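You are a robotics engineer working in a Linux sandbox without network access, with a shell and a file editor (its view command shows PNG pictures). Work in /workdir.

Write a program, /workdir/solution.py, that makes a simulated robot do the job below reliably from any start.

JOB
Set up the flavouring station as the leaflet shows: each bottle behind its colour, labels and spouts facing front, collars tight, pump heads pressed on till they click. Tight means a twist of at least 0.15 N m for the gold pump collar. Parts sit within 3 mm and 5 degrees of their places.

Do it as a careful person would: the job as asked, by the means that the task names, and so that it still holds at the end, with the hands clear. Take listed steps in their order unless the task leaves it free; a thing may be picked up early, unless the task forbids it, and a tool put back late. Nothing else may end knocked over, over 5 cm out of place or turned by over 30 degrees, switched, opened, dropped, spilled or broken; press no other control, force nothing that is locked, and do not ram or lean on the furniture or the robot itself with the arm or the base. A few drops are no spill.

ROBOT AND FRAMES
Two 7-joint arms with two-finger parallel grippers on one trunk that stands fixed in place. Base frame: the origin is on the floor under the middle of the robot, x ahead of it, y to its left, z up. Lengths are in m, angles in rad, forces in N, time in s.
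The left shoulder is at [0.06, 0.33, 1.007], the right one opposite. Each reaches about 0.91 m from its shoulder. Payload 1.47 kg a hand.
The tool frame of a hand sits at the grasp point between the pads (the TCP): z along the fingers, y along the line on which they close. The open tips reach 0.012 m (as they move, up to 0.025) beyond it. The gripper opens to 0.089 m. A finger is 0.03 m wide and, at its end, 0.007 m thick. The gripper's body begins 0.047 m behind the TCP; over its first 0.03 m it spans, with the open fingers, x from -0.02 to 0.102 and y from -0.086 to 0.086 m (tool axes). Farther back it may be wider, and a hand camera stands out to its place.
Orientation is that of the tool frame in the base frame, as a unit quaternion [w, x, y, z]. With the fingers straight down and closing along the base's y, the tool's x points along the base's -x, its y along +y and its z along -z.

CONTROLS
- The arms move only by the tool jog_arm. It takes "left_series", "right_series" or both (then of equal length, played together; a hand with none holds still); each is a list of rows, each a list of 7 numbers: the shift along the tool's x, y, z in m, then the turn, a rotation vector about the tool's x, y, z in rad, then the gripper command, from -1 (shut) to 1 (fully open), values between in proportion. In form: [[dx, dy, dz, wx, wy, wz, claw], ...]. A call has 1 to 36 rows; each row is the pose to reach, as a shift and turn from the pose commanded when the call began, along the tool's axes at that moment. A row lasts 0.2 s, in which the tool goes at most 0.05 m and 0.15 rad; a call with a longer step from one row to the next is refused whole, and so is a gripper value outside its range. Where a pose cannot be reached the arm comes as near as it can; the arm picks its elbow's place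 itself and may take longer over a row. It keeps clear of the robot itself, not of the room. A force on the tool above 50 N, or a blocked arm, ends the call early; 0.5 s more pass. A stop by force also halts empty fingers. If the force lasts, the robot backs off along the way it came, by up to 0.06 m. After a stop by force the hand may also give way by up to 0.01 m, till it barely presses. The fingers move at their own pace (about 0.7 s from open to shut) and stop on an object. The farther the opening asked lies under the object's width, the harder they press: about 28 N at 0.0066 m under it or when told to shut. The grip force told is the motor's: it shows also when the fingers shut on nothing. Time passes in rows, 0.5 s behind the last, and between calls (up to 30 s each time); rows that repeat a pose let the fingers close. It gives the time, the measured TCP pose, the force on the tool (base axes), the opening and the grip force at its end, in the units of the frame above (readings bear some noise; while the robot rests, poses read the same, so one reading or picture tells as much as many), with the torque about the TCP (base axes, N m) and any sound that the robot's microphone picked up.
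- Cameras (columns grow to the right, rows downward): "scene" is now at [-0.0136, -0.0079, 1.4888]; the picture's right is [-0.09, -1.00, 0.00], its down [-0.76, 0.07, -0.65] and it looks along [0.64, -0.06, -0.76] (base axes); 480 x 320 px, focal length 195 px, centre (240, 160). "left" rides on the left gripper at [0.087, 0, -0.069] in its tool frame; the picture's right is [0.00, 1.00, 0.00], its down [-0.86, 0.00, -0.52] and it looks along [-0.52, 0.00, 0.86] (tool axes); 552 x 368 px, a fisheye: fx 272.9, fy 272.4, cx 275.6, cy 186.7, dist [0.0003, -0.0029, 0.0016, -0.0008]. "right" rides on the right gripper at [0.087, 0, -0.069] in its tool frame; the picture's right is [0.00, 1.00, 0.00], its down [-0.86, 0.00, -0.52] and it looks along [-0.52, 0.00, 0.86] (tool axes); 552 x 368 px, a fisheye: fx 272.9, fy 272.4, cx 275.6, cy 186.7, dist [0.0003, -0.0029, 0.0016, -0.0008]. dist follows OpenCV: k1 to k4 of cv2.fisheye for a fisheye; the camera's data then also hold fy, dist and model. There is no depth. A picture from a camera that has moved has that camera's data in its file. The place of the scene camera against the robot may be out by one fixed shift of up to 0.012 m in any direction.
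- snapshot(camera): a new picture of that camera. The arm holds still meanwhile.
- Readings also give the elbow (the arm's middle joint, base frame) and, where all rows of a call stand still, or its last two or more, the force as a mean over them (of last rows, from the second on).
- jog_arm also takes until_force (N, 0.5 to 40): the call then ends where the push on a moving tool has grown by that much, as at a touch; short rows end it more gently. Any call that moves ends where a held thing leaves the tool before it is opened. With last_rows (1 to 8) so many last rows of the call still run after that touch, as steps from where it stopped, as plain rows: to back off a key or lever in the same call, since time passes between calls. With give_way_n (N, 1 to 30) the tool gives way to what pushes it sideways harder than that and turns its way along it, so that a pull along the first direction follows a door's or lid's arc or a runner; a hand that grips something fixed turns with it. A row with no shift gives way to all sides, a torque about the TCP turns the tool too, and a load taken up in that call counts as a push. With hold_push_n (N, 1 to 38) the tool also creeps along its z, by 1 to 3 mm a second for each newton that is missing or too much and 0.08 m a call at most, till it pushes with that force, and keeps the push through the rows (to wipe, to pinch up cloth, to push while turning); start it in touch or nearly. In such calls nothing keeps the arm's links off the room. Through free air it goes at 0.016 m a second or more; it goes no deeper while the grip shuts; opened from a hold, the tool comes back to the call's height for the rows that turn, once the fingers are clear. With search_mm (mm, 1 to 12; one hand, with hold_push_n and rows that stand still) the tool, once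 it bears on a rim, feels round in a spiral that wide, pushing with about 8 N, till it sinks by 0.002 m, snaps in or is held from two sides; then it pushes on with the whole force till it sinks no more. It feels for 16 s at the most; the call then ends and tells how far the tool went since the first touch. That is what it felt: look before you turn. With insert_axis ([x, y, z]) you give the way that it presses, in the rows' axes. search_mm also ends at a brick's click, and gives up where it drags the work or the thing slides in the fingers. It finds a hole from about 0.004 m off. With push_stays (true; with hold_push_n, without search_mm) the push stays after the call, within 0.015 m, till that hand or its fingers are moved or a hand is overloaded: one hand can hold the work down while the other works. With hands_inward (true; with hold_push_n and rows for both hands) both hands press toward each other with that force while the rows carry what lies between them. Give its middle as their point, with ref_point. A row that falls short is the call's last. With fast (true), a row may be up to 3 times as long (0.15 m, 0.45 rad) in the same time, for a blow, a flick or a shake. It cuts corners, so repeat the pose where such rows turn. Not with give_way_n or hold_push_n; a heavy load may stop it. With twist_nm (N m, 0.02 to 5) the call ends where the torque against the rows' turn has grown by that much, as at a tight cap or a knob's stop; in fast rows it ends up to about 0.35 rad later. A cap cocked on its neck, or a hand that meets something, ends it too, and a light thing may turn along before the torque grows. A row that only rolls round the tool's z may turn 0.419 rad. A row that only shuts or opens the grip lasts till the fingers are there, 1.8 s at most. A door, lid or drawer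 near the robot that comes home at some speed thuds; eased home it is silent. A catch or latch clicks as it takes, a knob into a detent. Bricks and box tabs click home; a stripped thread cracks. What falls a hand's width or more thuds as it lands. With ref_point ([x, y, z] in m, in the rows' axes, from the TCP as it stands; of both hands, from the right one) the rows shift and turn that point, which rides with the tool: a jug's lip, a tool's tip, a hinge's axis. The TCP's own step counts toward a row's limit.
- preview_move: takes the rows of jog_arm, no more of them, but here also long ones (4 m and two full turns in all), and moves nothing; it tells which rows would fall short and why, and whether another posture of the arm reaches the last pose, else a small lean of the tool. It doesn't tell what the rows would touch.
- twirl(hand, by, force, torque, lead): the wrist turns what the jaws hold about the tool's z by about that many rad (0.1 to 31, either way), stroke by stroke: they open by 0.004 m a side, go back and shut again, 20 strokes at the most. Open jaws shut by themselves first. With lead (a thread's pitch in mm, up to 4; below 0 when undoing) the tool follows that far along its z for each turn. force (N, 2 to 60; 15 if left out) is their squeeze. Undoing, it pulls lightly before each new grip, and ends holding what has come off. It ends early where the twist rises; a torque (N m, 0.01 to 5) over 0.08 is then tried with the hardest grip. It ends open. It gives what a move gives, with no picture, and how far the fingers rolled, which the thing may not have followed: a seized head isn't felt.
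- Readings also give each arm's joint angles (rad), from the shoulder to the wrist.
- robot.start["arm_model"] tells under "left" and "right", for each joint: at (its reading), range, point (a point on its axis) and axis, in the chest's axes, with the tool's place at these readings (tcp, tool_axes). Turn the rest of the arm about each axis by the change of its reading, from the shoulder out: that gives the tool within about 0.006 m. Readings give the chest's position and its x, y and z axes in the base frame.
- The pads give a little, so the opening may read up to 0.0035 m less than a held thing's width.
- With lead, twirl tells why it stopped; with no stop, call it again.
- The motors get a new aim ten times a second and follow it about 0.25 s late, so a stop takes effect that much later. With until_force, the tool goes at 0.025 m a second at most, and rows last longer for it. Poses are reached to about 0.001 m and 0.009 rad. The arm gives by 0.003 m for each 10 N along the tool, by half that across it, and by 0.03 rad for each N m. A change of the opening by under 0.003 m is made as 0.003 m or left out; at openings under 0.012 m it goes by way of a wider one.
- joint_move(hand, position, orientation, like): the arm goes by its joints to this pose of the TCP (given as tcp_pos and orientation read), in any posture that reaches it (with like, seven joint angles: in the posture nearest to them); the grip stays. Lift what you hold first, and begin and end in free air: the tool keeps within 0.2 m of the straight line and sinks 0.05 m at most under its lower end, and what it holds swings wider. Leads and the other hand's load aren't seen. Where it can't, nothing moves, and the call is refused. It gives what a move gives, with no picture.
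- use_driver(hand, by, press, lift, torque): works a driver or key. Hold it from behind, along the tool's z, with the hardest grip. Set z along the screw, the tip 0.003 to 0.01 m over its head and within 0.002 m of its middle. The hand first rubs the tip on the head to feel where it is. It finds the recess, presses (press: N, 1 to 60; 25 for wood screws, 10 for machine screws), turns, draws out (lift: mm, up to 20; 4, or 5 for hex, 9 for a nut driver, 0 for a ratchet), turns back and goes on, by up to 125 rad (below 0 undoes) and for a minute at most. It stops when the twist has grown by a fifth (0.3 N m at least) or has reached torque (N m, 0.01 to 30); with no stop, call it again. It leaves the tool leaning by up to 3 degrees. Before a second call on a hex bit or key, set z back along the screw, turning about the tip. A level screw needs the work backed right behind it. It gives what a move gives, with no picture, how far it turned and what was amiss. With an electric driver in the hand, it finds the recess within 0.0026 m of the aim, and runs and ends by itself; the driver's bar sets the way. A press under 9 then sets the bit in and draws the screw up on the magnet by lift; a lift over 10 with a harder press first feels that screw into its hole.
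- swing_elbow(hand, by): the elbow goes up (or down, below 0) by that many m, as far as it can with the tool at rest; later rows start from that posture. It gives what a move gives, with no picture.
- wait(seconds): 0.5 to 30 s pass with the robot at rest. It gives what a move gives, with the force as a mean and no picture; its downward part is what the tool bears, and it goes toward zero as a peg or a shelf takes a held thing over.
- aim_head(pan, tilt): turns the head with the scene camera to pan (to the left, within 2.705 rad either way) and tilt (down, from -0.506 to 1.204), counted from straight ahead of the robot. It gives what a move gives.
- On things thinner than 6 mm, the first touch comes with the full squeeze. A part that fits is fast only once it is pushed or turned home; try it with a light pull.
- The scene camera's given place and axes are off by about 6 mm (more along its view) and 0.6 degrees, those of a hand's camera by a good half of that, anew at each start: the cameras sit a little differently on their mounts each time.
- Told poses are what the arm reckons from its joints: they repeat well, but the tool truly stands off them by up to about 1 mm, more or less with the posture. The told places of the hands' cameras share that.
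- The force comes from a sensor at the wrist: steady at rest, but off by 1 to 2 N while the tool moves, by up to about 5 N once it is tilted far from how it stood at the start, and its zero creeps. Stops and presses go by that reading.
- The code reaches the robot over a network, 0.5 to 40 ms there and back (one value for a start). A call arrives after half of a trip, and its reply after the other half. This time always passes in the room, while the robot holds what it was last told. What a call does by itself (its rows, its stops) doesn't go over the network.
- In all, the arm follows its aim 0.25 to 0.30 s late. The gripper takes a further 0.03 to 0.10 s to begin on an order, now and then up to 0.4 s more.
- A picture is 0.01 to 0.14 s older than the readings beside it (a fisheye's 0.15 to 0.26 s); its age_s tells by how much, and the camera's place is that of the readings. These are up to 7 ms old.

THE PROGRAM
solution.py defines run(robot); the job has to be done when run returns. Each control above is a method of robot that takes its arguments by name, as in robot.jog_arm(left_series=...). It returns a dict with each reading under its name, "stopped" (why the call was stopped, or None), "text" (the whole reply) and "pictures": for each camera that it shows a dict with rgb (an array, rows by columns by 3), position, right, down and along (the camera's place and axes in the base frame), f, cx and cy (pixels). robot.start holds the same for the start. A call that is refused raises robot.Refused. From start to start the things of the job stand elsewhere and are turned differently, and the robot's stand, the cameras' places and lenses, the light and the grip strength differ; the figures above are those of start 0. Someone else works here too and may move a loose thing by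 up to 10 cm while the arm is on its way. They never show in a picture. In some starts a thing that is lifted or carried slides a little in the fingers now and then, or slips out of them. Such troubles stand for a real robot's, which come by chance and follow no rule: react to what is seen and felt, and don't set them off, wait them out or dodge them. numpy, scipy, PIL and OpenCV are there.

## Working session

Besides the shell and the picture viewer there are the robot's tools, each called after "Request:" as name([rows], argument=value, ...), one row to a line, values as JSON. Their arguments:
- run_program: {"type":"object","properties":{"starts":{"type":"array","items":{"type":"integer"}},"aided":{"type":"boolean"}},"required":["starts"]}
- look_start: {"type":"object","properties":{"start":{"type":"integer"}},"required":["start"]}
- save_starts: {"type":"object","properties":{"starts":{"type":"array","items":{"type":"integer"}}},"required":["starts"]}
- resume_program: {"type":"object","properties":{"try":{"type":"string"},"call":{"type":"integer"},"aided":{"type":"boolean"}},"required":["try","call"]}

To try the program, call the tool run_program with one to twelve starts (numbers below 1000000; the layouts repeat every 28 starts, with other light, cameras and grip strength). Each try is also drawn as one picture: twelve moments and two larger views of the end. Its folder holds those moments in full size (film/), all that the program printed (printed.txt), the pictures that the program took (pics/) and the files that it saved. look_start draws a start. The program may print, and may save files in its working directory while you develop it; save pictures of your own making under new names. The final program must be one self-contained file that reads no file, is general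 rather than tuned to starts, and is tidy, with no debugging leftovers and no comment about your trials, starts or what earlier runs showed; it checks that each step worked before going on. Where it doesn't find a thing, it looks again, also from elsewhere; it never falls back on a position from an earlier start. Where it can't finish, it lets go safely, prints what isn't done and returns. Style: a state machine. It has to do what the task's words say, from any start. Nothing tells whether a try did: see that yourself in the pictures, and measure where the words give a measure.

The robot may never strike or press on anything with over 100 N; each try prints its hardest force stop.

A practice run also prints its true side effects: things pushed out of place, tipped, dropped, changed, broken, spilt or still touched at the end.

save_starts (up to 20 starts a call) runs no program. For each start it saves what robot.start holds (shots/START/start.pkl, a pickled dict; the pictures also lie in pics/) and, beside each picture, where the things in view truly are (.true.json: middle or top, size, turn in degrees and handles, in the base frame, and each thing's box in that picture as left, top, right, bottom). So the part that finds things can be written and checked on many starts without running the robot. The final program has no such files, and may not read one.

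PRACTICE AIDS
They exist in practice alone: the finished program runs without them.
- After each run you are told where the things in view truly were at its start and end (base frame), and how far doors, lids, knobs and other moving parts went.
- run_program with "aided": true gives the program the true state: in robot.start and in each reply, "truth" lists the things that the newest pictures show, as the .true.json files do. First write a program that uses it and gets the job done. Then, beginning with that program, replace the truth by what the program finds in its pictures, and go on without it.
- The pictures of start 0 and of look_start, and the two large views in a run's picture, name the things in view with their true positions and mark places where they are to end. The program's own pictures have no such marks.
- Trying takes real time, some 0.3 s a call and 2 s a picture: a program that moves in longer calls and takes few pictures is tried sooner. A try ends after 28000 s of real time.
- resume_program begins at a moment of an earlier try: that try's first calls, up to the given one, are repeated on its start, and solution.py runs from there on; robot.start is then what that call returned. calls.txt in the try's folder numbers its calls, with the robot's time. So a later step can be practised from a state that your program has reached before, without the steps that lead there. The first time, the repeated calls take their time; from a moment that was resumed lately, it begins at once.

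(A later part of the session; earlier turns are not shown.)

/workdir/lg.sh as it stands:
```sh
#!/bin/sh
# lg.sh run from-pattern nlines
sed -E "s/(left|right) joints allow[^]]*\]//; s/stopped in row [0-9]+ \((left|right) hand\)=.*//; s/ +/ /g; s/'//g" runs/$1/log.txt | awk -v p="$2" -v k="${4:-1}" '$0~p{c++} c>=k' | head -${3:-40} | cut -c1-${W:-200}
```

Request:
run_program(starts=[7,53,12,3,47,44,38,41,32,33,48,54], aided=true)

```text
start 7: the program ran to its end; ended at 1272 s after 872 calls; force stops 0; side effects: none; picture: runs/016_start7/film.png
truly, at the start (base frame, m): oak syrup stand middle [0.74, 0.005, 0.773], turned -90.0 degrees; square caramel bottle middle [0.714, 0.423, 0.816], turned -92.0 degrees; square mint bottle middle [0.712, 0.347, 0.816], turned -92.0 degrees; square cherry bottle middle [0.709, 0.272, 0.816], turned -92.0 degrees; square blueberry bottle middle [0.706, 0.196, 0.816], turned -92.0 degrees; dip tube pump middle [0.725, -0.195, 0.829], turned -90.0 degrees; dip tube pump middle [0.725, -0.265, 0.829], turned -90.0 degrees; dip tube pump middle [0.725, -0.335, 0.829], turned -90.0 degrees; dip tube pump middle [0.725, -0.405, 0.829], turned -90.0 degrees; black drip pan middle [0.655, -0.3, 0.762], turned -90.0 degrees; steel drip grate middle [0.538, -0.224, 0.768], turned 85.0 degrees; gold pump collar middle [0.642, 0.426, 0.764], turned -92.0 degrees; gold pump collar middle [0.64, 0.35, 0.764], turned -92.0 degrees; gold pump collar middle [0.637, 0.274, 0.764], turned -92.0 degrees; gold pump collar middle [0.634, 0.198, 0.764], turned -92.0 degrees; black pump head middle [0.575, 0.428, 0.765], turned -92.0 degrees
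truly, at the end (base frame, m): oak syrup stand middle [0.741, 0.005, 0.773], turned -90.0 degrees; square caramel bottle middle [0.714, 0.423, 0.816], turned -92.0 degrees; square mint bottle middle [0.712, 0.347, 0.816], turned -92.0 degrees; square cherry bottle middle [0.709, 0.272, 0.816], turned -92.0 degrees; square blueberry bottle middle [0.706, 0.196, 0.816], turned -92.0 degrees; dip tube pump middle [0.725, -0.195, 0.829], turned -90.0 degrees; dip tube pump middle [0.725, -0.265, 0.829], turned -90.0 degrees; dip tube pump middle [0.725, -0.335, 0.829], turned -90.0 degrees; dip tube pump middle [0.725, -0.405, 0.829], turned -90.0 degrees; black drip pan middle [0.716, 0.005, 0.773], turned -90.0 degrees; steel drip grate middle [0.533, -0.218, 0.768], turned 77.0 degrees; gold pump collar middle [0.642, 0.426, 0.764], turned -92.0 degrees; gold pump collar middle [0.64, 0.35, 0.764], turned -92.0 degrees; gold pump collar middle [0.637, 0.274, 0.764], turned -92.0 degrees; gold pump collar middle [0.634, 0.198, 0.764], turned -92.0 degrees; black pump head middle [0.575, 0.428, 0.765], turned -92.0 degrees
170 verify: the drip pan does not sit in its place
257 verify: the drip pan does not sit in its place
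350 verify: the drip pan does not sit in its place
593 tuck: the grate catches 9 mm above its place
729 tuck: the grate catches 9 mm above its place
767 close_in: the arm finds no straight way
889 tuck: the grate catches 9 mm above its place
928 close_in: the arm finds no straight way
1051 tuck: the grate catches 9 mm above its place
1092 close_in: the arm finds no straight way
1223 tuck: the grate catches 9 mm above its place
1261 close_in: the arm finds no straight way
1261 not done: grate
1261 not done: orange bottle
1261 not done: green bottle
1261 not done: red bottle
1261 not done: blue bottle
1261 not done: pump on the orange bottle
1261 not done: pump on the green bottle
1261 not done: pump on the red bottle
1261 not done: pump on the blue bottle
1261 not done: collar on the orange bottle
1261 not done: collar on the green bottle
1261 not done: collar on the red bottle
1261 not done: collar on the blue bottle
1261 not done: head on the orange bottle
1261 not done: head on the green bottle
1261 not done: head on the red bottle
1261 not done: head on the blue bottle
done 1 of 18 clock 1271.6

start 53: the program ran to its end; ended at 1588 s after 982 calls; force stops 0; side effects: none; picture: runs/016_start53/film.png
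truly, at the start (base frame, m): oak syrup stand middle [0.64, 0.005, 0.773], turned -90.0 degrees; square caramel bottle middle [0.598, 0.449, 0.816], turned -88.0 degrees; square mint bottle middle [0.601, 0.373, 0.816], turned -88.0 degrees; square cherry bottle middle [0.604, 0.297, 0.816], turned -88.0 degrees; square blueberry bottle middle [0.607, 0.221, 0.816], turned -88.0 degrees; dip tube pump middle [0.625, -0.195, 0.829], turned -90.0 degrees; dip tube pump middle [0.625, -0.265, 0.829], turned -90.0 degrees; dip tube pump middle [0.625, -0.335, 0.829], turned -90.0 degrees; dip tube pump middle [0.625, -0.405, 0.829], turned -90.0 degrees; black drip pan middle [0.555, -0.3, 0.762], turned -90.0 degrees; steel drip grate middle [0.437, -0.363, 0.769], turned -82.0 degrees; gold pump collar middle [0.526, 0.446, 0.764], turned -88.0 degrees; gold pump collar middle [0.529, 0.37, 0.764], turned -88.0 degrees; gold pump collar middle [0.532, 0.294, 0.764], turned -88.0 degrees; gold pump collar middle [0.535, 0.218, 0.764], turned -88.0 degrees; black pump head middle [0.459, 0.443, 0.765], turned -88.0 degrees
truly, at the end (base frame, m): oak syrup stand middle [0.64, 0.005, 0.773], turned -90.0 degrees; square caramel bottle middle [0.678, 0.103, 0.824], turned -90.0 degrees; square mint bottle middle [0.678, 0.037, 0.824], turned -90.0 degrees; square cherry bottle middle [0.678, -0.029, 0.824], turned -90.0 degrees; square blueberry bottle middle [0.678, -0.094, 0.824], turned -90.0 degrees; dip tube pump middle [0.678, 0.103, 0.849], turned -70.0 degrees; dip tube pump middle [0.678, 0.037, 0.849], turned -67.0 degrees; dip tube pump middle [0.678, -0.028, 0.849], turned -67.0 degrees; dip tube pump middle [0.678, -0.094, 0.849], turned -61.0 degrees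; black drip pan middle [0.609, 0.006, 0.77], turned -90.0 degrees; steel drip grate middle [0.609, 0.006, 0.778], turned -90.0 degrees; gold pump collar middle [0.678, 0.103, 0.882], turned -128.0 degrees; gold pump collar middle [0.678, 0.037, 0.882], turned -124.0 degrees; gold pump collar middle [0.678, -0.029, 0.882], turned -123.0 degrees; gold pump collar middle [0.678, -0.094, 0.882], turned -119.0 degrees; black pump head middle [0.657, 0.103, 0.925], turned -89.0 degrees
done 18 of 18 clock 1588.3

start 12: the program ran to its end; ended at 1193 s after 799 calls; force stops 0; side effects: ss grate is still touched; picture: runs/016_start12/film.png
truly, at the start (base frame, m): oak syrup stand middle [0.74, 0.105, 0.773], turned -90.0 degrees; square caramel bottle middle [0.711, 0.528, 0.816], turned -89.0 degrees; square mint bottle middle [0.712, 0.452, 0.816], turned -89.0 degrees; square cherry bottle middle [0.713, 0.376, 0.816], turned -89.0 degrees; square blueberry bottle middle [0.714, 0.3, 0.816], turned -89.0 degrees; dip tube pump middle [0.718, -0.144, 0.829], turned -90.0 degrees; dip tube pump middle [0.718, -0.214, 0.829], turned -90.0 degrees; dip tube pump middle [0.718, -0.284, 0.829], turned -90.0 degrees; dip tube pump middle [0.718, -0.354, 0.829], turned -90.0 degrees; black drip pan middle [0.648, -0.249, 0.762], turned -90.0 degrees; steel drip grate middle [0.537, -0.221, 0.774], turned 80.0 degrees; gold pump collar middle [0.639, 0.527, 0.764], turned -89.0 degrees; gold pump collar middle [0.64, 0.451, 0.764], turned -89.0 degrees; gold pump collar middle [0.641, 0.375, 0.764], turned -89.0 degrees; gold pump collar middle [0.642, 0.299, 0.764], turned -89.0 degrees; black pump head middle [0.571, 0.526, 0.765], turned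 -89.0 degrees
truly, at the end (base frame, m): oak syrup stand middle [0.824, 0.13, 0.773], turned -92.0 degrees; square caramel bottle middle [0.71, 0.53, 0.816], turned -89.0 degrees; square mint bottle middle [0.712, 0.454, 0.816], turned -89.0 degrees; square cherry bottle middle [0.713, 0.377, 0.816], turned -89.0 degrees; square blueberry bottle middle [0.714, 0.301, 0.816], turned -89.0 degrees; dip tube pump middle [0.718, -0.144, 0.829], turned -90.0 degrees; dip tube pump middle [0.718, -0.214, 0.829], turned -90.0 degrees; dip tube pump middle [0.718, -0.284, 0.829], turned -90.0 degrees; dip tube pump middle [0.718, -0.354, 0.829], turned -90.0 degrees; black drip pan middle [0.793, 0.13, 0.77], turned -93.0 degrees; steel drip grate middle [0.783, 0.132, 0.805], turned 79.0 degrees; gold pump collar middle [0.64, 0.452, 0.764], turned -89.0 degrees; gold pump collar middle [0.641, 0.376, 0.764], turned -89.0 degrees; gold pump collar middle [0.642, 0.3, 0.764], turned -89.0 degrees; black pump head middle [0.572, 0.451, 0.765], turned -89.0 degrees; black pump head middle [0.574, 0.375, 0.765], turned -89.0 degrees
203 bring: the right hand was stopped: stopped (right hand): the held thing left the tool; the commanded pose is now the measured one
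333 tuck: the grate catches 10 mm above its place
474 tuck: the grate catches 10 mm above its place
601 tuck: the grate catches 10 mm above its place
715 tuck: the right hand does not reach its goal
839 tuck: the grate catches 10 mm above its place
968 tuck: the grate catches 10 mm above its place
1028 tuck: the left hand does not reach its goal
1192 tuck: the grate catches 8 mm above its place
1192 not done: grate
1192 not done: orange bottle
1192 not done: green bottle
1192 not done: red bottle
1192 not done: blue bottle
1192 not done: pump on the orange bottle
1192 not done: pump on the green bottle
1192 not done: pump on the red bottle
1192 not done: pump on the blue bottle
1192 not done: collar on the orange bottle
1192 not done: collar on the green bottle
1192 not done: collar on the red bottle
1192 not done: collar on the blue bottle
1192 not done: head on the orange bottle
1192 not done: head on the green bottle
1192 not done: head on the red bottle
1192 not done: head on the blue bottle
1193 the hand is not clear: the arm finds no straight way
done 1 of 18 clock 1193.2

start 3: the program ran to its end; ended at 1234 s after 850 calls; force stops 0; side effects: none; picture: runs/016_start3/film.png
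truly, at the start (base frame, m): oak syrup stand middle [0.74, 0.055, 0.773], turned -90.0 degrees; square caramel bottle middle [0.717, 0.474, 0.816], turned -90.0 degrees; square mint bottle middle [0.717, 0.398, 0.816], turned -90.0 degrees; square cherry bottle middle [0.717, 0.322, 0.816], turned -90.0 degrees; square blueberry bottle middle [0.717, 0.246, 0.816], turned -90.0 degrees; dip tube pump middle [0.723, -0.191, 0.829], turned -91.0 degrees; dip tube pump middle [0.721, -0.261, 0.829], turned -91.0 degrees; dip tube pump middle [0.719, -0.331, 0.829], turned -91.0 degrees; dip tube pump middle [0.718, -0.401, 0.829], turned -91.0 degrees; black drip pan middle [0.65, -0.295, 0.762], turned -91.0 degrees; steel drip grate middle [0.572, -0.293, 0.773], turned -91.0 degrees; gold pump collar middle [0.645, 0.474, 0.764], turned -90.0 degrees; gold pump collar middle [0.645, 0.398, 0.764], turned -90.0 degrees; gold pump collar middle [0.645, 0.322, 0.764], turned -90.0 degrees; gold pump collar middle [0.645, 0.246, 0.764], turned -90.0 degrees; black pump head middle [0.578, 0.474, 0.765], turned -90.0 degrees
truly, at the end (base frame, m): oak syrup stand middle [0.74, 0.055, 0.773], turned -90.0 degrees; square caramel bottle middle [0.717, 0.474, 0.816], turned -90.0 degrees; square mint bottle middle [0.717, 0.398, 0.816], turned -90.0 degrees; square cherry bottle middle [0.717, 0.322, 0.816], turned -90.0 degrees; square blueberry bottle middle [0.717, 0.246, 0.816], turned -90.0 degrees; dip tube pump middle [0.723, -0.191, 0.829], turned -91.0 degrees; dip tube pump middle [0.721, -0.261, 0.829], turned -91.0 degrees; dip tube pump middle [0.719, -0.331, 0.829], turned -91.0 degrees; dip tube pump middle [0.717, -0.401, 0.829], turned -91.0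 degrees; black drip pan middle [0.715, 0.056, 0.773], turned -90.0 degrees; steel drip grate middle [0.568, -0.28, 0.773], turned -98.0 degrees; gold pump collar middle [0.645, 0.474, 0.764], turned -90.0 degrees; gold pump collar middle [0.645, 0.398, 0.764], turned -90.0 degrees; gold pump collar middle [0.645, 0.322, 0.764], turned -90.0 degrees; gold pump collar middle [0.645, 0.246, 0.764], turned -90.0 degrees; black pump head middle [0.578, 0.474, 0.765], turned -90.0 degrees
116 tuck: the right hand does not reach its goal
379 tuck: the grate catches 3 mm above its place
534 tuck: the grate catches 3 mm above its place
684 tuck: the grate catches 4 mm above its place
838 tuck: the grate catches 3 mm above its place
874 close_in: the arm finds no straight way
1014 tuck: the grate catches 3 mm above its place
1050 close_in: the arm finds no straight way
1187 tuck: the grate catches 3 mm above its place
1221 close_in: the arm finds no straight way
1221 not done: grate
1221 not done: orange bottle
1221 not done: green bottle
1221 not done: red bottle
1221 not done: blue bottle
1221 not done: pump on the orange bottle
1221 not done: pump on the green bottle
1221 not done: pump on the red bottle
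1221 not done: pump on the blue bottle
1221 not done: collar on the orange bottle
1221 not done: collar on the green bottle
1221 not done: collar on the red bottle
1221 not done: collar on the blue bottle
1221 not done: head on the orange bottle
1221 not done: head on the green bottle
1221 not done: head on the red bottle
1221 not done: head on the blue bottle
done 1 of 18 clock 1234.4

start 47: the program ran to its end; ended at 1971 s after 1266 calls; force stops 0; side effects: none; picture: runs/016_start47/film.png
truly, at the start (base frame, m): oak syrup stand middle [0.74, -0.044, 0.773], turned -92.0 degrees; square caramel bottle middle [0.693, 0.406, 0.816], turned -90.0 degrees; square mint bottle middle [0.694, 0.33, 0.816], turned -90.0 degrees; square cherry bottle middle [0.694, 0.254, 0.816], turned -90.0 degrees; square blueberry bottle middle [0.694, 0.178, 0.816], turned -90.0 degrees; dip tube pump middle [0.706, -0.266, 0.829], turned -90.0 degrees; dip tube pump middle [0.706, -0.336, 0.829], turned -90.0 degrees; dip tube pump middle [0.706, -0.406, 0.829], turned -90.0 degrees; dip tube pump middle [0.706, -0.476, 0.829], turned -90.0 degrees; black drip pan middle [0.636, -0.371, 0.762], turned -90.0 degrees; steel drip grate middle [0.567, -0.346, 0.77], turned -90.0 degrees; gold pump collar middle [0.621, 0.406, 0.764], turned -90.0 degrees; gold pump collar middle [0.622, 0.33, 0.764], turned -90.0 degrees; gold pump collar middle [0.622, 0.254, 0.764], turned -90.0 degrees; gold pump collar middle [0.622, 0.178, 0.764], turned -90.0 degrees; black pump head middle [0.554, 0.406, 0.765], turned -90.0 degrees
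truly, at the end (base frame, m): oak syrup stand middle [0.74, -0.044, 0.773], turned -92.0 degrees; square caramel bottle middle [0.781, 0.053, 0.824], turned -92.0 degrees; square mint bottle middle [0.779, -0.012, 0.824], turned -92.0 degrees; square cherry bottle middle [0.777, -0.078, 0.824], turned -92.0 degrees; square blueberry bottle middle [0.775, -0.144, 0.824], turned -92.0 degrees; dip tube pump middle [0.781, 0.053, 0.849], turned -69.0 degrees; dip tube pump middle [0.779, -0.012, 0.849], turned -67.0 degrees; dip tube pump middle [0.778, -0.078, 0.849], turned -66.0 degrees; dip tube pump middle [0.775, -0.144, 0.849], turned -63.0 degrees; black drip pan middle [0.709, -0.042, 0.77], turned -92.0 degrees; steel drip grate middle [0.709, -0.043, 0.778], turned -92.0 degrees; gold pump collar middle [0.781, 0.053, 0.882], turned -128.0 degrees; gold pump collar middle [0.779, -0.012, 0.882], turned -118.0 degrees; gold pump collar middle [0.777, -0.078, 0.882], turned -107.0 degrees; gold pump collar middle [0.775, -0.144, 0.882], turned -128.0 degrees; black pump head middle [0.76, 0.054, 0.925], turned -92.0 degrees
172 verify: the drip pan does not sit in its place
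done 18 of 18 clock 1970.9

start 44: the program ran to its end; ended at 1944 s after 1291 calls; force stops 0; side effects: none; picture: runs/016_start44/film.png
truly, at the start (base frame, m): oak syrup stand middle [0.74, -0.045, 0.773], turned -90.0 degrees; square caramel bottle middle [0.695, 0.395, 0.816], turned -88.0 degrees; square mint bottle middle [0.697, 0.319, 0.816], turned -88.0 degrees; square cherry bottle middle [0.699, 0.243, 0.816], turned -88.0 degrees; square blueberry bottle middle [0.701, 0.167, 0.816], turned -88.0 degrees; dip tube pump middle [0.707, -0.266, 0.829], turned -86.0 degrees; dip tube pump middle [0.711, -0.336, 0.829], turned -86.0 degrees; dip tube pump middle [0.716, -0.405, 0.829], turned -86.0 degrees; dip tube pump middle [0.72, -0.475, 0.829], turned -86.0 degrees; black drip pan middle [0.644, -0.375, 0.762], turned -86.0 degrees; steel drip grate middle [0.531, -0.477, 0.768], turned 91.0 degrees; gold pump collar middle [0.623, 0.393, 0.764], turned -88.0 degrees; gold pump collar middle [0.625, 0.317, 0.764], turned -88.0 degrees; gold pump collar middle [0.627, 0.241, 0.764], turned -88.0 degrees; gold pump collar middle [0.629, 0.165, 0.764], turned -88.0 degrees; black pump head middle [0.556, 0.391, 0.765], turned -88.0 degrees
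truly, at the end (base frame, m): oak syrup stand middle [0.741, -0.044, 0.773], turned -90.0 degrees; square caramel bottle middle [0.779, 0.054, 0.824], turned -90.0 degrees; square mint bottle middle [0.779, -0.011, 0.824], turned -91.0 degrees; square cherry bottle middle [0.78, -0.077, 0.824], turned -91.0 degrees; square blueberry bottle middle [0.78, -0.143, 0.824], turned -91.0 degrees; dip tube pump middle [0.779, 0.054, 0.849], turned -60.0 degrees; dip tube pump middle [0.78, -0.011, 0.849], turned -65.0 degrees; dip tube pump middle [0.78, -0.077, 0.849], turned -67.0 degrees; dip tube pump middle [0.781, -0.143, 0.849], turned -68.0 degrees; black drip pan middle [0.71, -0.045, 0.77], turned -90.0 degrees; steel drip grate middle [0.711, -0.045, 0.778], turned 90.0 degrees; gold pump collar middle [0.779, 0.054, 0.882], turned -120.0 degrees; gold pump collar middle [0.779, -0.011, 0.882], turned -116.0 degrees; gold pump collar middle [0.78, -0.077, 0.882], turned -104.0 degrees; gold pump collar middle [0.78, -0.143, 0.882], turned -120.0 degrees; black pump head middle [0.838, -0.028, 0.761], turned 20.0 degrees
610 verify: the pump does not sit in its place
1747 press: the head does not click
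1771 grasp: the fingers do not hold the head
1796 grasp: the fingers do not hold the head
1817 grasp: the fingers do not hold the head
1840 grasp: the fingers do not hold the head
1862 grasp: the fingers do not hold the head
1886 grasp: the fingers do not hold the head
1908 grasp: the fingers do not hold the head
1934 grasp: the fingers do not hold the head
1934 not done: head on the orange bottle
1934 not done: head on the green bottle
1934 not done: head on the red bottle
1934 not done: head on the blue bottle
done 14 of 18 clock 1943.5

start 38: the program ran to its end; ended at 1849 s after 1188 calls; force stops 0; side effects: none; picture: runs/016_start38/film.png
truly, at the start (base frame, m): oak syrup stand middle [0.74, 0.105, 0.773], turned -90.0 degrees; square caramel bottle middle [0.706, 0.548, 0.816], turned -90.0 degrees; square mint bottle middle [0.707, 0.472, 0.816], turned -90.0 degrees; square cherry bottle middle [0.707, 0.396, 0.816], turned -90.0 degrees; square blueberry bottle middle [0.708, 0.32, 0.816], turned -90.0 degrees; dip tube pump middle [0.725, -0.095, 0.829], turned -90.0 degrees; dip tube pump middle [0.725, -0.165, 0.829], turned -90.0 degrees; dip tube pump middle [0.725, -0.235, 0.829], turned -90.0 degrees; dip tube pump middle [0.725, -0.305, 0.829], turned -90.0 degrees; black drip pan middle [0.655, -0.2, 0.762], turned -90.0 degrees; steel drip grate middle [0.566, -0.041, 0.774], turned -104.0 degrees; gold pump collar middle [0.634, 0.547, 0.764], turned -90.0 degrees; gold pump collar middle [0.635, 0.471, 0.764], turned -90.0 degrees; gold pump collar middle [0.635, 0.395, 0.764], turned -90.0 degrees; gold pump collar middle [0.636, 0.319, 0.764], turned -90.0 degrees; black pump head middle [0.567, 0.547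, 0.765], turned -90.0 degrees
truly, at the end (base frame, m): oak syrup stand middle [0.741, 0.106, 0.773], turned -90.0 degrees; square caramel bottle middle [0.779, 0.205, 0.824], turned -90.0 degrees; square mint bottle middle [0.779, 0.138, 0.824], turned -90.0 degrees; square cherry bottle middle [0.779, 0.072, 0.824], turned -90.0 degrees; square blueberry bottle middle [0.779, 0.007, 0.824], turned -92.0 degrees; dip tube pump middle [0.779, 0.204, 0.849], turned -66.0 degrees; dip tube pump middle [0.779, 0.138, 0.849], turned -65.0 degrees; dip tube pump middle [0.779, 0.072, 0.849], turned -68.0 degrees; dip tube pump middle [0.779, 0.007, 0.849], turned -67.0 degrees; black drip pan middle [0.71, 0.105, 0.77], turned -90.0 degrees; steel drip grate middle [0.71, 0.106, 0.778], turned -90.0 degrees; gold pump collar middle [0.779, 0.205, 0.882], turned -126.0 degrees; gold pump collar middle [0.779, 0.138, 0.882], turned -127.0 degrees; gold pump collar middle [0.779, 0.072, 0.882], turned -123.0 degrees; gold pump collar middle [0.779, 0.007, 0.882], turned -116.0 degrees; black pump head middle [0.758, 0.205, 0.925], turned -91.0 degrees
1639 press: the head does not click
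1668 press: the head does not click
1693 grasp: the fingers do not hold the head
1716 grasp: the fingers do not hold the head
1740 grasp: the fingers do not hold the head
1764 grasp: the fingers do not hold the head
1787 grasp: the fingers do not hold the head
1813 grasp: the fingers do not hold the head
1836 grasp: the fingers do not hold the head
1836 not done: head on the red bottle
1836 not done: head on the blue bottle
done 16 of 18 clock 1848.9

start 41: the program ran to its end; ended at 1196 s after 808 calls; force stops 0; side effects: none; picture: runs/016_start41/film.png
truly, at the start (base frame, m): oak syrup stand middle [0.732, 0.056, 0.773], turned -90.0 degrees; square caramel bottle middle [0.702, 0.49, 0.816], turned -90.0 degrees; square mint bottle middle [0.702, 0.414, 0.816], turned -90.0 degrees; square cherry bottle middle [0.702, 0.338, 0.816], turned -90.0 degrees; square blueberry bottle middle [0.703, 0.262, 0.816], turned -90.0 degrees; dip tube pump middle [0.725, -0.145, 0.829], turned -90.0 degrees; dip tube pump middle [0.725, -0.215, 0.829], turned -90.0 degrees; dip tube pump middle [0.725, -0.285, 0.829], turned -90.0 degrees; dip tube pump middle [0.725, -0.355, 0.829], turned -90.0 degrees; black drip pan middle [0.655, -0.25, 0.762], turned -90.0 degrees; steel drip grate middle [0.535, -0.151, 0.768], turned 88.0 degrees; gold pump collar middle [0.63, 0.49, 0.764], turned -90.0 degrees; gold pump collar middle [0.63, 0.414, 0.764], turned -90.0 degrees; gold pump collar middle [0.63, 0.338, 0.764], turned -90.0 degrees; gold pump collar middle [0.631, 0.262, 0.764], turned -90.0 degrees; black pump head middle [0.562, 0.49, 0.765], turned -90.0 degrees
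truly, at the end (base frame, m): oak syrup stand middle [0.733, 0.056, 0.773], turned -90.0 degrees; square caramel bottle middle [0.702, 0.49, 0.816], turned -90.0 degrees; square mint bottle middle [0.702, 0.414, 0.816], turned -90.0 degrees; square cherry bottle middle [0.702, 0.338, 0.816], turned -90.0 degrees; square blueberry bottle middle [0.703, 0.262, 0.816], turned -90.0 degrees; dip tube pump middle [0.725, -0.145, 0.829], turned -90.0 degrees; dip tube pump middle [0.725, -0.215, 0.829], turned -90.0 degrees; dip tube pump middle [0.725, -0.285, 0.829], turned -90.0 degrees; dip tube pump middle [0.725, -0.355, 0.829], turned -90.0 degrees; black drip pan middle [0.708, 0.056, 0.773], turned -90.0 degrees; steel drip grate middle [0.537, -0.155, 0.769], turned 77.0 degrees; gold pump collar middle [0.63, 0.49, 0.764], turned -90.0 degrees; gold pump collar middle [0.63, 0.414, 0.764], turned -90.0 degrees; gold pump collar middle [0.63, 0.338, 0.764], turned -90.0 degrees; gold pump collar middle [0.631, 0.262, 0.764], turned -90.0 degrees; black pump head middle [0.562, 0.49, 0.765], turned -90.0 degrees
117 tuck: the right hand does not reach its goal
147 grasp: the fingers do not hold the drip pan
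156 locate: the drip pan is not where it was
414 tuck: the grate catches 4 mm above its place
453 close_in: the arm finds no straight way
591 tuck: the grate catches 4 mm above its place
627 close_in: the arm finds no straight way
750 tuck: the grate catches 4 mm above its place
788 close_in: the arm finds no straight way
911 tuck: the grate catches 5 mm above its place
1043 tuck: the grate catches 9 mm above its place
1169 tuck: the grate catches 5 mm above its place
1169 not done: grate
1169 not done: orange bottle
1169 not done: green bottle
1169 not done: red bottle
1169 not done: blue bottle
1169 not done: pump on the orange bottle
1169 not done: pump on the green bottle
1169 not done: pump on the red bottle
1169 not done: pump on the blue bottle
1169 not done: collar on the orange bottle
1169 not done: collar on the green bottle
1169 not done: collar on the red bottle
1169 not done: collar on the blue bottle
1169 not done: head on the orange bottle
1169 not done: head on the green bottle
1169 not done: head on the red bottle
1169 not done: head on the blue bottle
done 1 of 18 clock 1195.9

start 32: the program ran to its end; ended at 745 s after 521 calls; force stops 0; side effects: none; picture: runs/016_start32/film.png
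truly, at the start (base frame, m): oak syrup stand middle [0.64, 0.055, 0.773], turned -90.0 degrees; square caramel bottle middle [0.617, 0.474, 0.816], turned -90.0 degrees; square mint bottle middle [0.617, 0.398, 0.816], turned -90.0 degrees; square cherry bottle middle [0.617, 0.322, 0.816], turned -90.0 degrees; square blueberry bottle middle [0.617, 0.246, 0.816], turned -90.0 degrees; dip tube pump middle [0.625, -0.145, 0.829], turned -90.0 degrees; dip tube pump middle [0.625, -0.215, 0.829], turned -90.0 degrees; dip tube pump middle [0.625, -0.285, 0.829], turned -90.0 degrees; dip tube pump middle [0.625, -0.355, 0.829], turned -90.0 degrees; black drip pan middle [0.555, -0.25, 0.762], turned -90.0 degrees; steel drip grate middle [0.477, -0.25, 0.773], turned -90.0 degrees; gold pump collar middle [0.545, 0.474, 0.764], turned -90.0 degrees; gold pump collar middle [0.545, 0.398, 0.764], turned -90.0 degrees; gold pump collar middle [0.545, 0.322, 0.764], turned -90.0 degrees; gold pump collar middle [0.545, 0.246, 0.764], turned -90.0 degrees; black pump head middle [0.478, 0.474, 0.765], turned -90.0 degrees
truly, at the end (base frame, m): oak syrup stand middle [0.641, 0.055, 0.773], turned -90.0 degrees; square caramel bottle middle [0.615, 0.475, 0.789], turned -90.0 degrees; square mint bottle middle [0.617, 0.398, 0.816], turned -90.0 degrees; square cherry bottle middle [0.617, 0.322, 0.816], turned -90.0 degrees; square blueberry bottle middle [0.617, 0.246, 0.816], turned -90.0 degrees; dip tube pump middle [0.625, -0.145, 0.829], turned -90.0 degrees; dip tube pump middle [0.625, -0.215, 0.829], turned -90.0 degrees; dip tube pump middle [0.627, -0.284, 0.829], turned -90.0 degrees; dip tube pump middle [0.625, -0.355, 0.829], turned -90.0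 degrees; black drip pan middle [0.608, 0.056, 0.77], turned -90.0 degrees; steel drip grate middle [0.607, 0.055, 0.778], turned -90.0 degrees; gold pump collar middle [0.545, 0.474, 0.764], turned -90.0 degrees; gold pump collar middle [0.545, 0.398, 0.764], turned -90.0 degrees; gold pump collar middle [0.545, 0.322, 0.764], turned -90.0 degrees; gold pump collar middle [0.545, 0.246, 0.764], turned -90.0 degrees; black pump head middle [0.478, 0.474, 0.765], turned -90.0 degrees
94 close_in: the drip pan has been moved
106 locate: the drip pan is not where it was
249 verify: the drip pan does not sit in its place
274 grasp: the fingers met something on the way to the drip pan
358 verify: the drip pan does not sit in its place
584 insert: the orange bottle catches 15 mm above its place
602 locate: the orange bottle is not where it was
618 locate: the orange bottle is not where it was
636 locate: the orange bottle is not where it was
658 locate: the orange bottle is not where it was
685 locate: the orange bottle is not where it was
707 locate: the orange bottle is not where it was
734 locate: no hand gets at both the orange bottle and its place
740 locate: no hand gets at both the orange bottle and its place
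740 not done: orange bottle
740 not done: green bottle
740 not done: red bottle
740 not done: blue bottle
740 not done: pump on the orange bottle
740 not done: pump on the green bottle
740 not done: pump on the red bottle
740 not done: pump on the blue bottle
740 not done: collar on the orange bottle
740 not done: collar on the green bottle
740 not done: collar on the red bottle
740 not done: collar on the blue bottle
740 not done: head on the orange bottle
740 not done: head on the green bottle
740 not done: head on the red bottle
740 not done: head on the blue bottle
done 2 of 18 clock 744.9

start 33: the program ran to its end; ended at 1586 s after 1076 calls; force stops 0; side effects: none; picture: runs/016_start33/film.png
truly, at the start (base frame, m): oak syrup stand middle [0.69, 0.105, 0.773], turned -90.0 degrees; square caramel bottle middle [0.667, 0.524, 0.816], turned -90.0 degrees; square mint bottle middle [0.667, 0.448, 0.816], turned -90.0 degrees; square cherry bottle middle [0.667, 0.372, 0.816], turned -90.0 degrees; square blueberry bottle middle [0.667, 0.296, 0.816], turned -90.0 degrees; dip tube pump middle [0.674, -0.097, 0.829], turned -90.0 degrees; dip tube pump middle [0.674, -0.167, 0.829], turned -90.0 degrees; dip tube pump middle [0.673, -0.237, 0.829], turned -90.0 degrees; dip tube pump middle [0.673, -0.307, 0.829], turned -90.0 degrees; black drip pan middle [0.604, -0.202, 0.762], turned -90.0 degrees; steel drip grate middle [0.526, -0.201, 0.773], turned -90.0 degrees; gold pump collar middle [0.595, 0.524, 0.764], turned -90.0 degrees; gold pump collar middle [0.595, 0.448, 0.764], turned -90.0 degrees; gold pump collar middle [0.595, 0.372, 0.764], turned -90.0 degrees; gold pump collar middle [0.595, 0.296, 0.764],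 turned -90.0 degrees; black pump head middle [0.528, 0.524, 0.765], turned -90.0 degrees
truly, at the end (base frame, m): oak syrup stand middle [0.691, 0.105, 0.773], turned -90.0 degrees; square caramel bottle middle [0.667, 0.524, 0.816], turned -90.0 degrees; square mint bottle middle [0.667, 0.448, 0.816], turned -90.0 degrees; square cherry bottle middle [0.667, 0.372, 0.816], turned -90.0 degrees; square blueberry bottle middle [0.667, 0.296, 0.816], turned -90.0 degrees; dip tube pump middle [0.674, -0.097, 0.829], turned -90.0 degrees; dip tube pump middle [0.674, -0.167, 0.829], turned -90.0 degrees; dip tube pump middle [0.673, -0.237, 0.829], turned -90.0 degrees; dip tube pump middle [0.673, -0.307, 0.829], turned -90.0 degrees; black drip pan middle [0.666, 0.106, 0.773], turned -90.0 degrees; steel drip grate middle [0.524, -0.191, 0.773], turned -99.0 degrees; gold pump collar middle [0.595, 0.524, 0.764], turned -90.0 degrees; gold pump collar middle [0.595, 0.448, 0.764], turned -90.0 degrees; gold pump collar middle [0.595, 0.372, 0.764], turned -90.0 degrees; gold pump collar middle [0.595, 0.296, 0.764], turned -90.0 degrees; black pump head middle [0.528, 0.524, 0.765], turned -90.0 degrees
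305 tuck: the grate catches 9 mm above its place
433 tuck: the grate catches 9 mm above its place
592 tuck: the grate catches 9 mm above its place
724 tuck: the grate catches 10 mm above its place
896 tuck: the grate catches 4 mm above its place
1072 tuck: the grate catches 5 mm above its place
1217 tuck: the grate catches 5 mm above its place
1391 tuck: the grate catches 5 mm above its place
1566 tuck: the grate catches 5 mm above its place
1566 not done: grate
1566 not done: orange bottle
1566 not done: green bottle
1566 not done: red bottle
1566 not done: blue bottle
1566 not done: pump on the orange bottle
1566 not done: pump on the green bottle
1566 not done: pump on the red bottle
1566 not done: pump on the blue bottle
1566 not done: collar on the orange bottle
1566 not done: collar on the green bottle
1566 not done: collar on the red bottle
1566 not done: collar on the blue bottle
1566 not done: head on the orange bottle
1566 not done: head on the green bottle
1566 not done: head on the red bottle
1566 not done: head on the blue bottle
done 1 of 18 clock 1585.8

start 48: the program ran to its end; ended at 2192 s after 1421 calls; force stops 0; side effects: none; picture: runs/016_start48/film.png
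truly, at the start (base frame, m): oak syrup stand middle [0.69, 0.005, 0.773], turned -90.0 degrees; square caramel bottle middle [0.667, 0.424, 0.816], turned -90.0 degrees; square mint bottle middle [0.667, 0.348, 0.816], turned -90.0 degrees; square cherry bottle middle [0.667, 0.272, 0.816], turned -90.0 degrees; square blueberry bottle middle [0.667, 0.196, 0.816], turned -90.0 degrees; dip tube pump middle [0.675, -0.195, 0.829], turned -90.0 degrees; dip tube pump middle [0.675, -0.265, 0.829], turned -90.0 degrees; dip tube pump middle [0.675, -0.335, 0.829], turned -90.0 degrees; dip tube pump middle [0.675, -0.405, 0.829], turned -90.0 degrees; black drip pan middle [0.605, -0.3, 0.762], turned -90.0 degrees; steel drip grate middle [0.511, -0.254, 0.774], turned -100.0 degrees; gold pump collar middle [0.595, 0.424, 0.764], turned -90.0 degrees; gold pump collar middle [0.595, 0.348, 0.764], turned -90.0 degrees; gold pump collar middle [0.595, 0.272, 0.764], turned -90.0 degrees; gold pump collar middle [0.595, 0.196, 0.764], turned -90.0 degrees; black pump head middle [0.528, 0.424, 0.765], turned -90.0 degrees
truly, at the end (base frame, m): oak syrup stand middle [0.689, 0.006, 0.773], turned -89.0 degrees; square caramel bottle middle [0.726, 0.105, 0.824], turned -89.0 degrees; square mint bottle middle [0.727, 0.039, 0.824], turned -90.0 degrees; square cherry bottle middle [0.727, -0.027, 0.824], turned -89.0 degrees; square blueberry bottle middle [0.728, -0.093, 0.824], turned -89.0 degrees; dip tube pump middle [0.726, 0.105, 0.849], turned -65.0 degrees; dip tube pump middle [0.727, 0.039, 0.849], turned -66.0 degrees; dip tube pump middle [0.727, -0.027, 0.849], turned -64.0 degrees; dip tube pump middle [0.729, -0.093, 0.849], turned -63.0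 degrees; black drip pan middle [0.658, 0.005, 0.77], turned -89.0 degrees; steel drip grate middle [0.659, 0.004, 0.778], turned -89.0 degrees; gold pump collar middle [0.726, 0.105, 0.882], turned -125.0 degrees; gold pump collar middle [0.727, 0.039, 0.882], turned -116.0 degrees; gold pump collar middle [0.727, -0.027, 0.882], turned -109.0 degrees; gold pump collar middle [0.728, -0.093, 0.882], turned -126.0 degrees; black pump head middle [0.705, 0.104, 0.925], turned -88.0 degrees
166 verify: the drip pan does not sit in its place
254 verify: the drip pan does not sit in its place
345 verify: the drip pan does not sit in its place
432 verify: the drip pan does not sit in its place
668 tuck: the grate catches 9 mm above its place
done 18 of 18 clock 2191.7

start 54: the program ran to its end; ended at 406 s after 289 calls; force stops 0; side effects: none; picture: runs/016_start54/film.png
truly, at the start (base frame, m): oak syrup stand middle [0.64, 0.105, 0.773], turned -90.0 degrees; square caramel bottle middle [0.617, 0.524, 0.816], turned -90.0 degrees; square mint bottle middle [0.617, 0.448, 0.816], turned -90.0 degrees; square cherry bottle middle [0.617, 0.372, 0.816], turned -90.0 degrees; square blueberry bottle middle [0.617, 0.296, 0.816], turned -90.0 degrees; dip tube pump middle [0.616, -0.12, 0.829], turned -93.0 degrees; dip tube pump middle [0.613, -0.19, 0.829], turned -93.0 degrees; dip tube pump middle [0.61, -0.259, 0.829], turned -93.0 degrees; dip tube pump middle [0.607, -0.329, 0.829], turned -93.0 degrees; black drip pan middle [0.542, -0.221, 0.762], turned -93.0 degrees; steel drip grate middle [0.464, -0.218, 0.773], turned -93.0 degrees; gold pump collar middle [0.545, 0.524, 0.764], turned -90.0 degrees; gold pump collar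 middle [0.545, 0.448, 0.764], turned -90.0 degrees; gold pump collar middle [0.545, 0.372, 0.764], turned -90.0 degrees; gold pump collar middle [0.545, 0.296, 0.764], turned -90.0 degrees; black pump head middle [0.478, 0.524, 0.765], turned -90.0 degrees
truly, at the end (base frame, m): oak syrup stand middle [0.641, 0.106, 0.773], turned -90.0 degrees; square caramel bottle middle [0.678, 0.205, 0.824], turned -90.0 degrees; square mint bottle middle [0.617, 0.448, 0.816], turned -90.0 degrees; square cherry bottle middle [0.617, 0.372, 0.816], turned -90.0 degrees; square blueberry bottle middle [0.617, 0.296, 0.816], turned -90.0 degrees; dip tube pump middle [0.616, -0.12, 0.829], turned -93.0 degrees; dip tube pump middle [0.613, -0.19, 0.829], turned -93.0 degrees; dip tube pump middle [0.61, -0.259, 0.829], turned -93.0 degrees; dip tube pump middle [0.607, -0.329, 0.829], turned -93.0 degrees; black drip pan middle [0.609, 0.107, 0.77], turned -90.0 degrees; steel drip grate middle [0.61, 0.107, 0.778], turned -90.0 degrees; gold pump collar middle [0.545, 0.524, 0.764], turned -90.0 degrees; gold pump collar middle [0.545, 0.448, 0.764], turned -90.0 degrees; gold pump collar middle [0.545, 0.372, 0.764], turned -90.0 degrees; gold pump collar middle [0.545, 0.296, 0.764], turned -90.0 degrees; black pump head middle [0.478, 0.524, 0.765], turned -90.0 degrees
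334 locate: it found no way there; nothing moved
339 locate: it found no way there; nothing moved
341 locate: it found no way there; nothing moved
345 locate: it found no way there; nothing moved
350 locate: it found no way there; nothing moved
362 locate: it found no way there; nothing moved
375 locate: it found no way there; nothing moved
386 locate: it found no way there; nothing moved
398 locate: it found no way there; nothing moved
398 not done: green bottle
398 not done: red bottle
398 not done: blue bottle
398 not done: pump on the orange bottle
398 not done: pump on the green bottle
398 not done: pump on the red bottle
398 not done: pump on the blue bottle
398 not done: collar on the orange bottle
398 not done: collar on the green bottle
398 not done: collar on the red bottle
398 not done: collar on the blue bottle
398 not done: head on the orange bottle
398 not done: head on the green bottle
398 not done: head on the red bottle
398 not done: head on the blue bottle
done 3 of 18 clock 406.1
```

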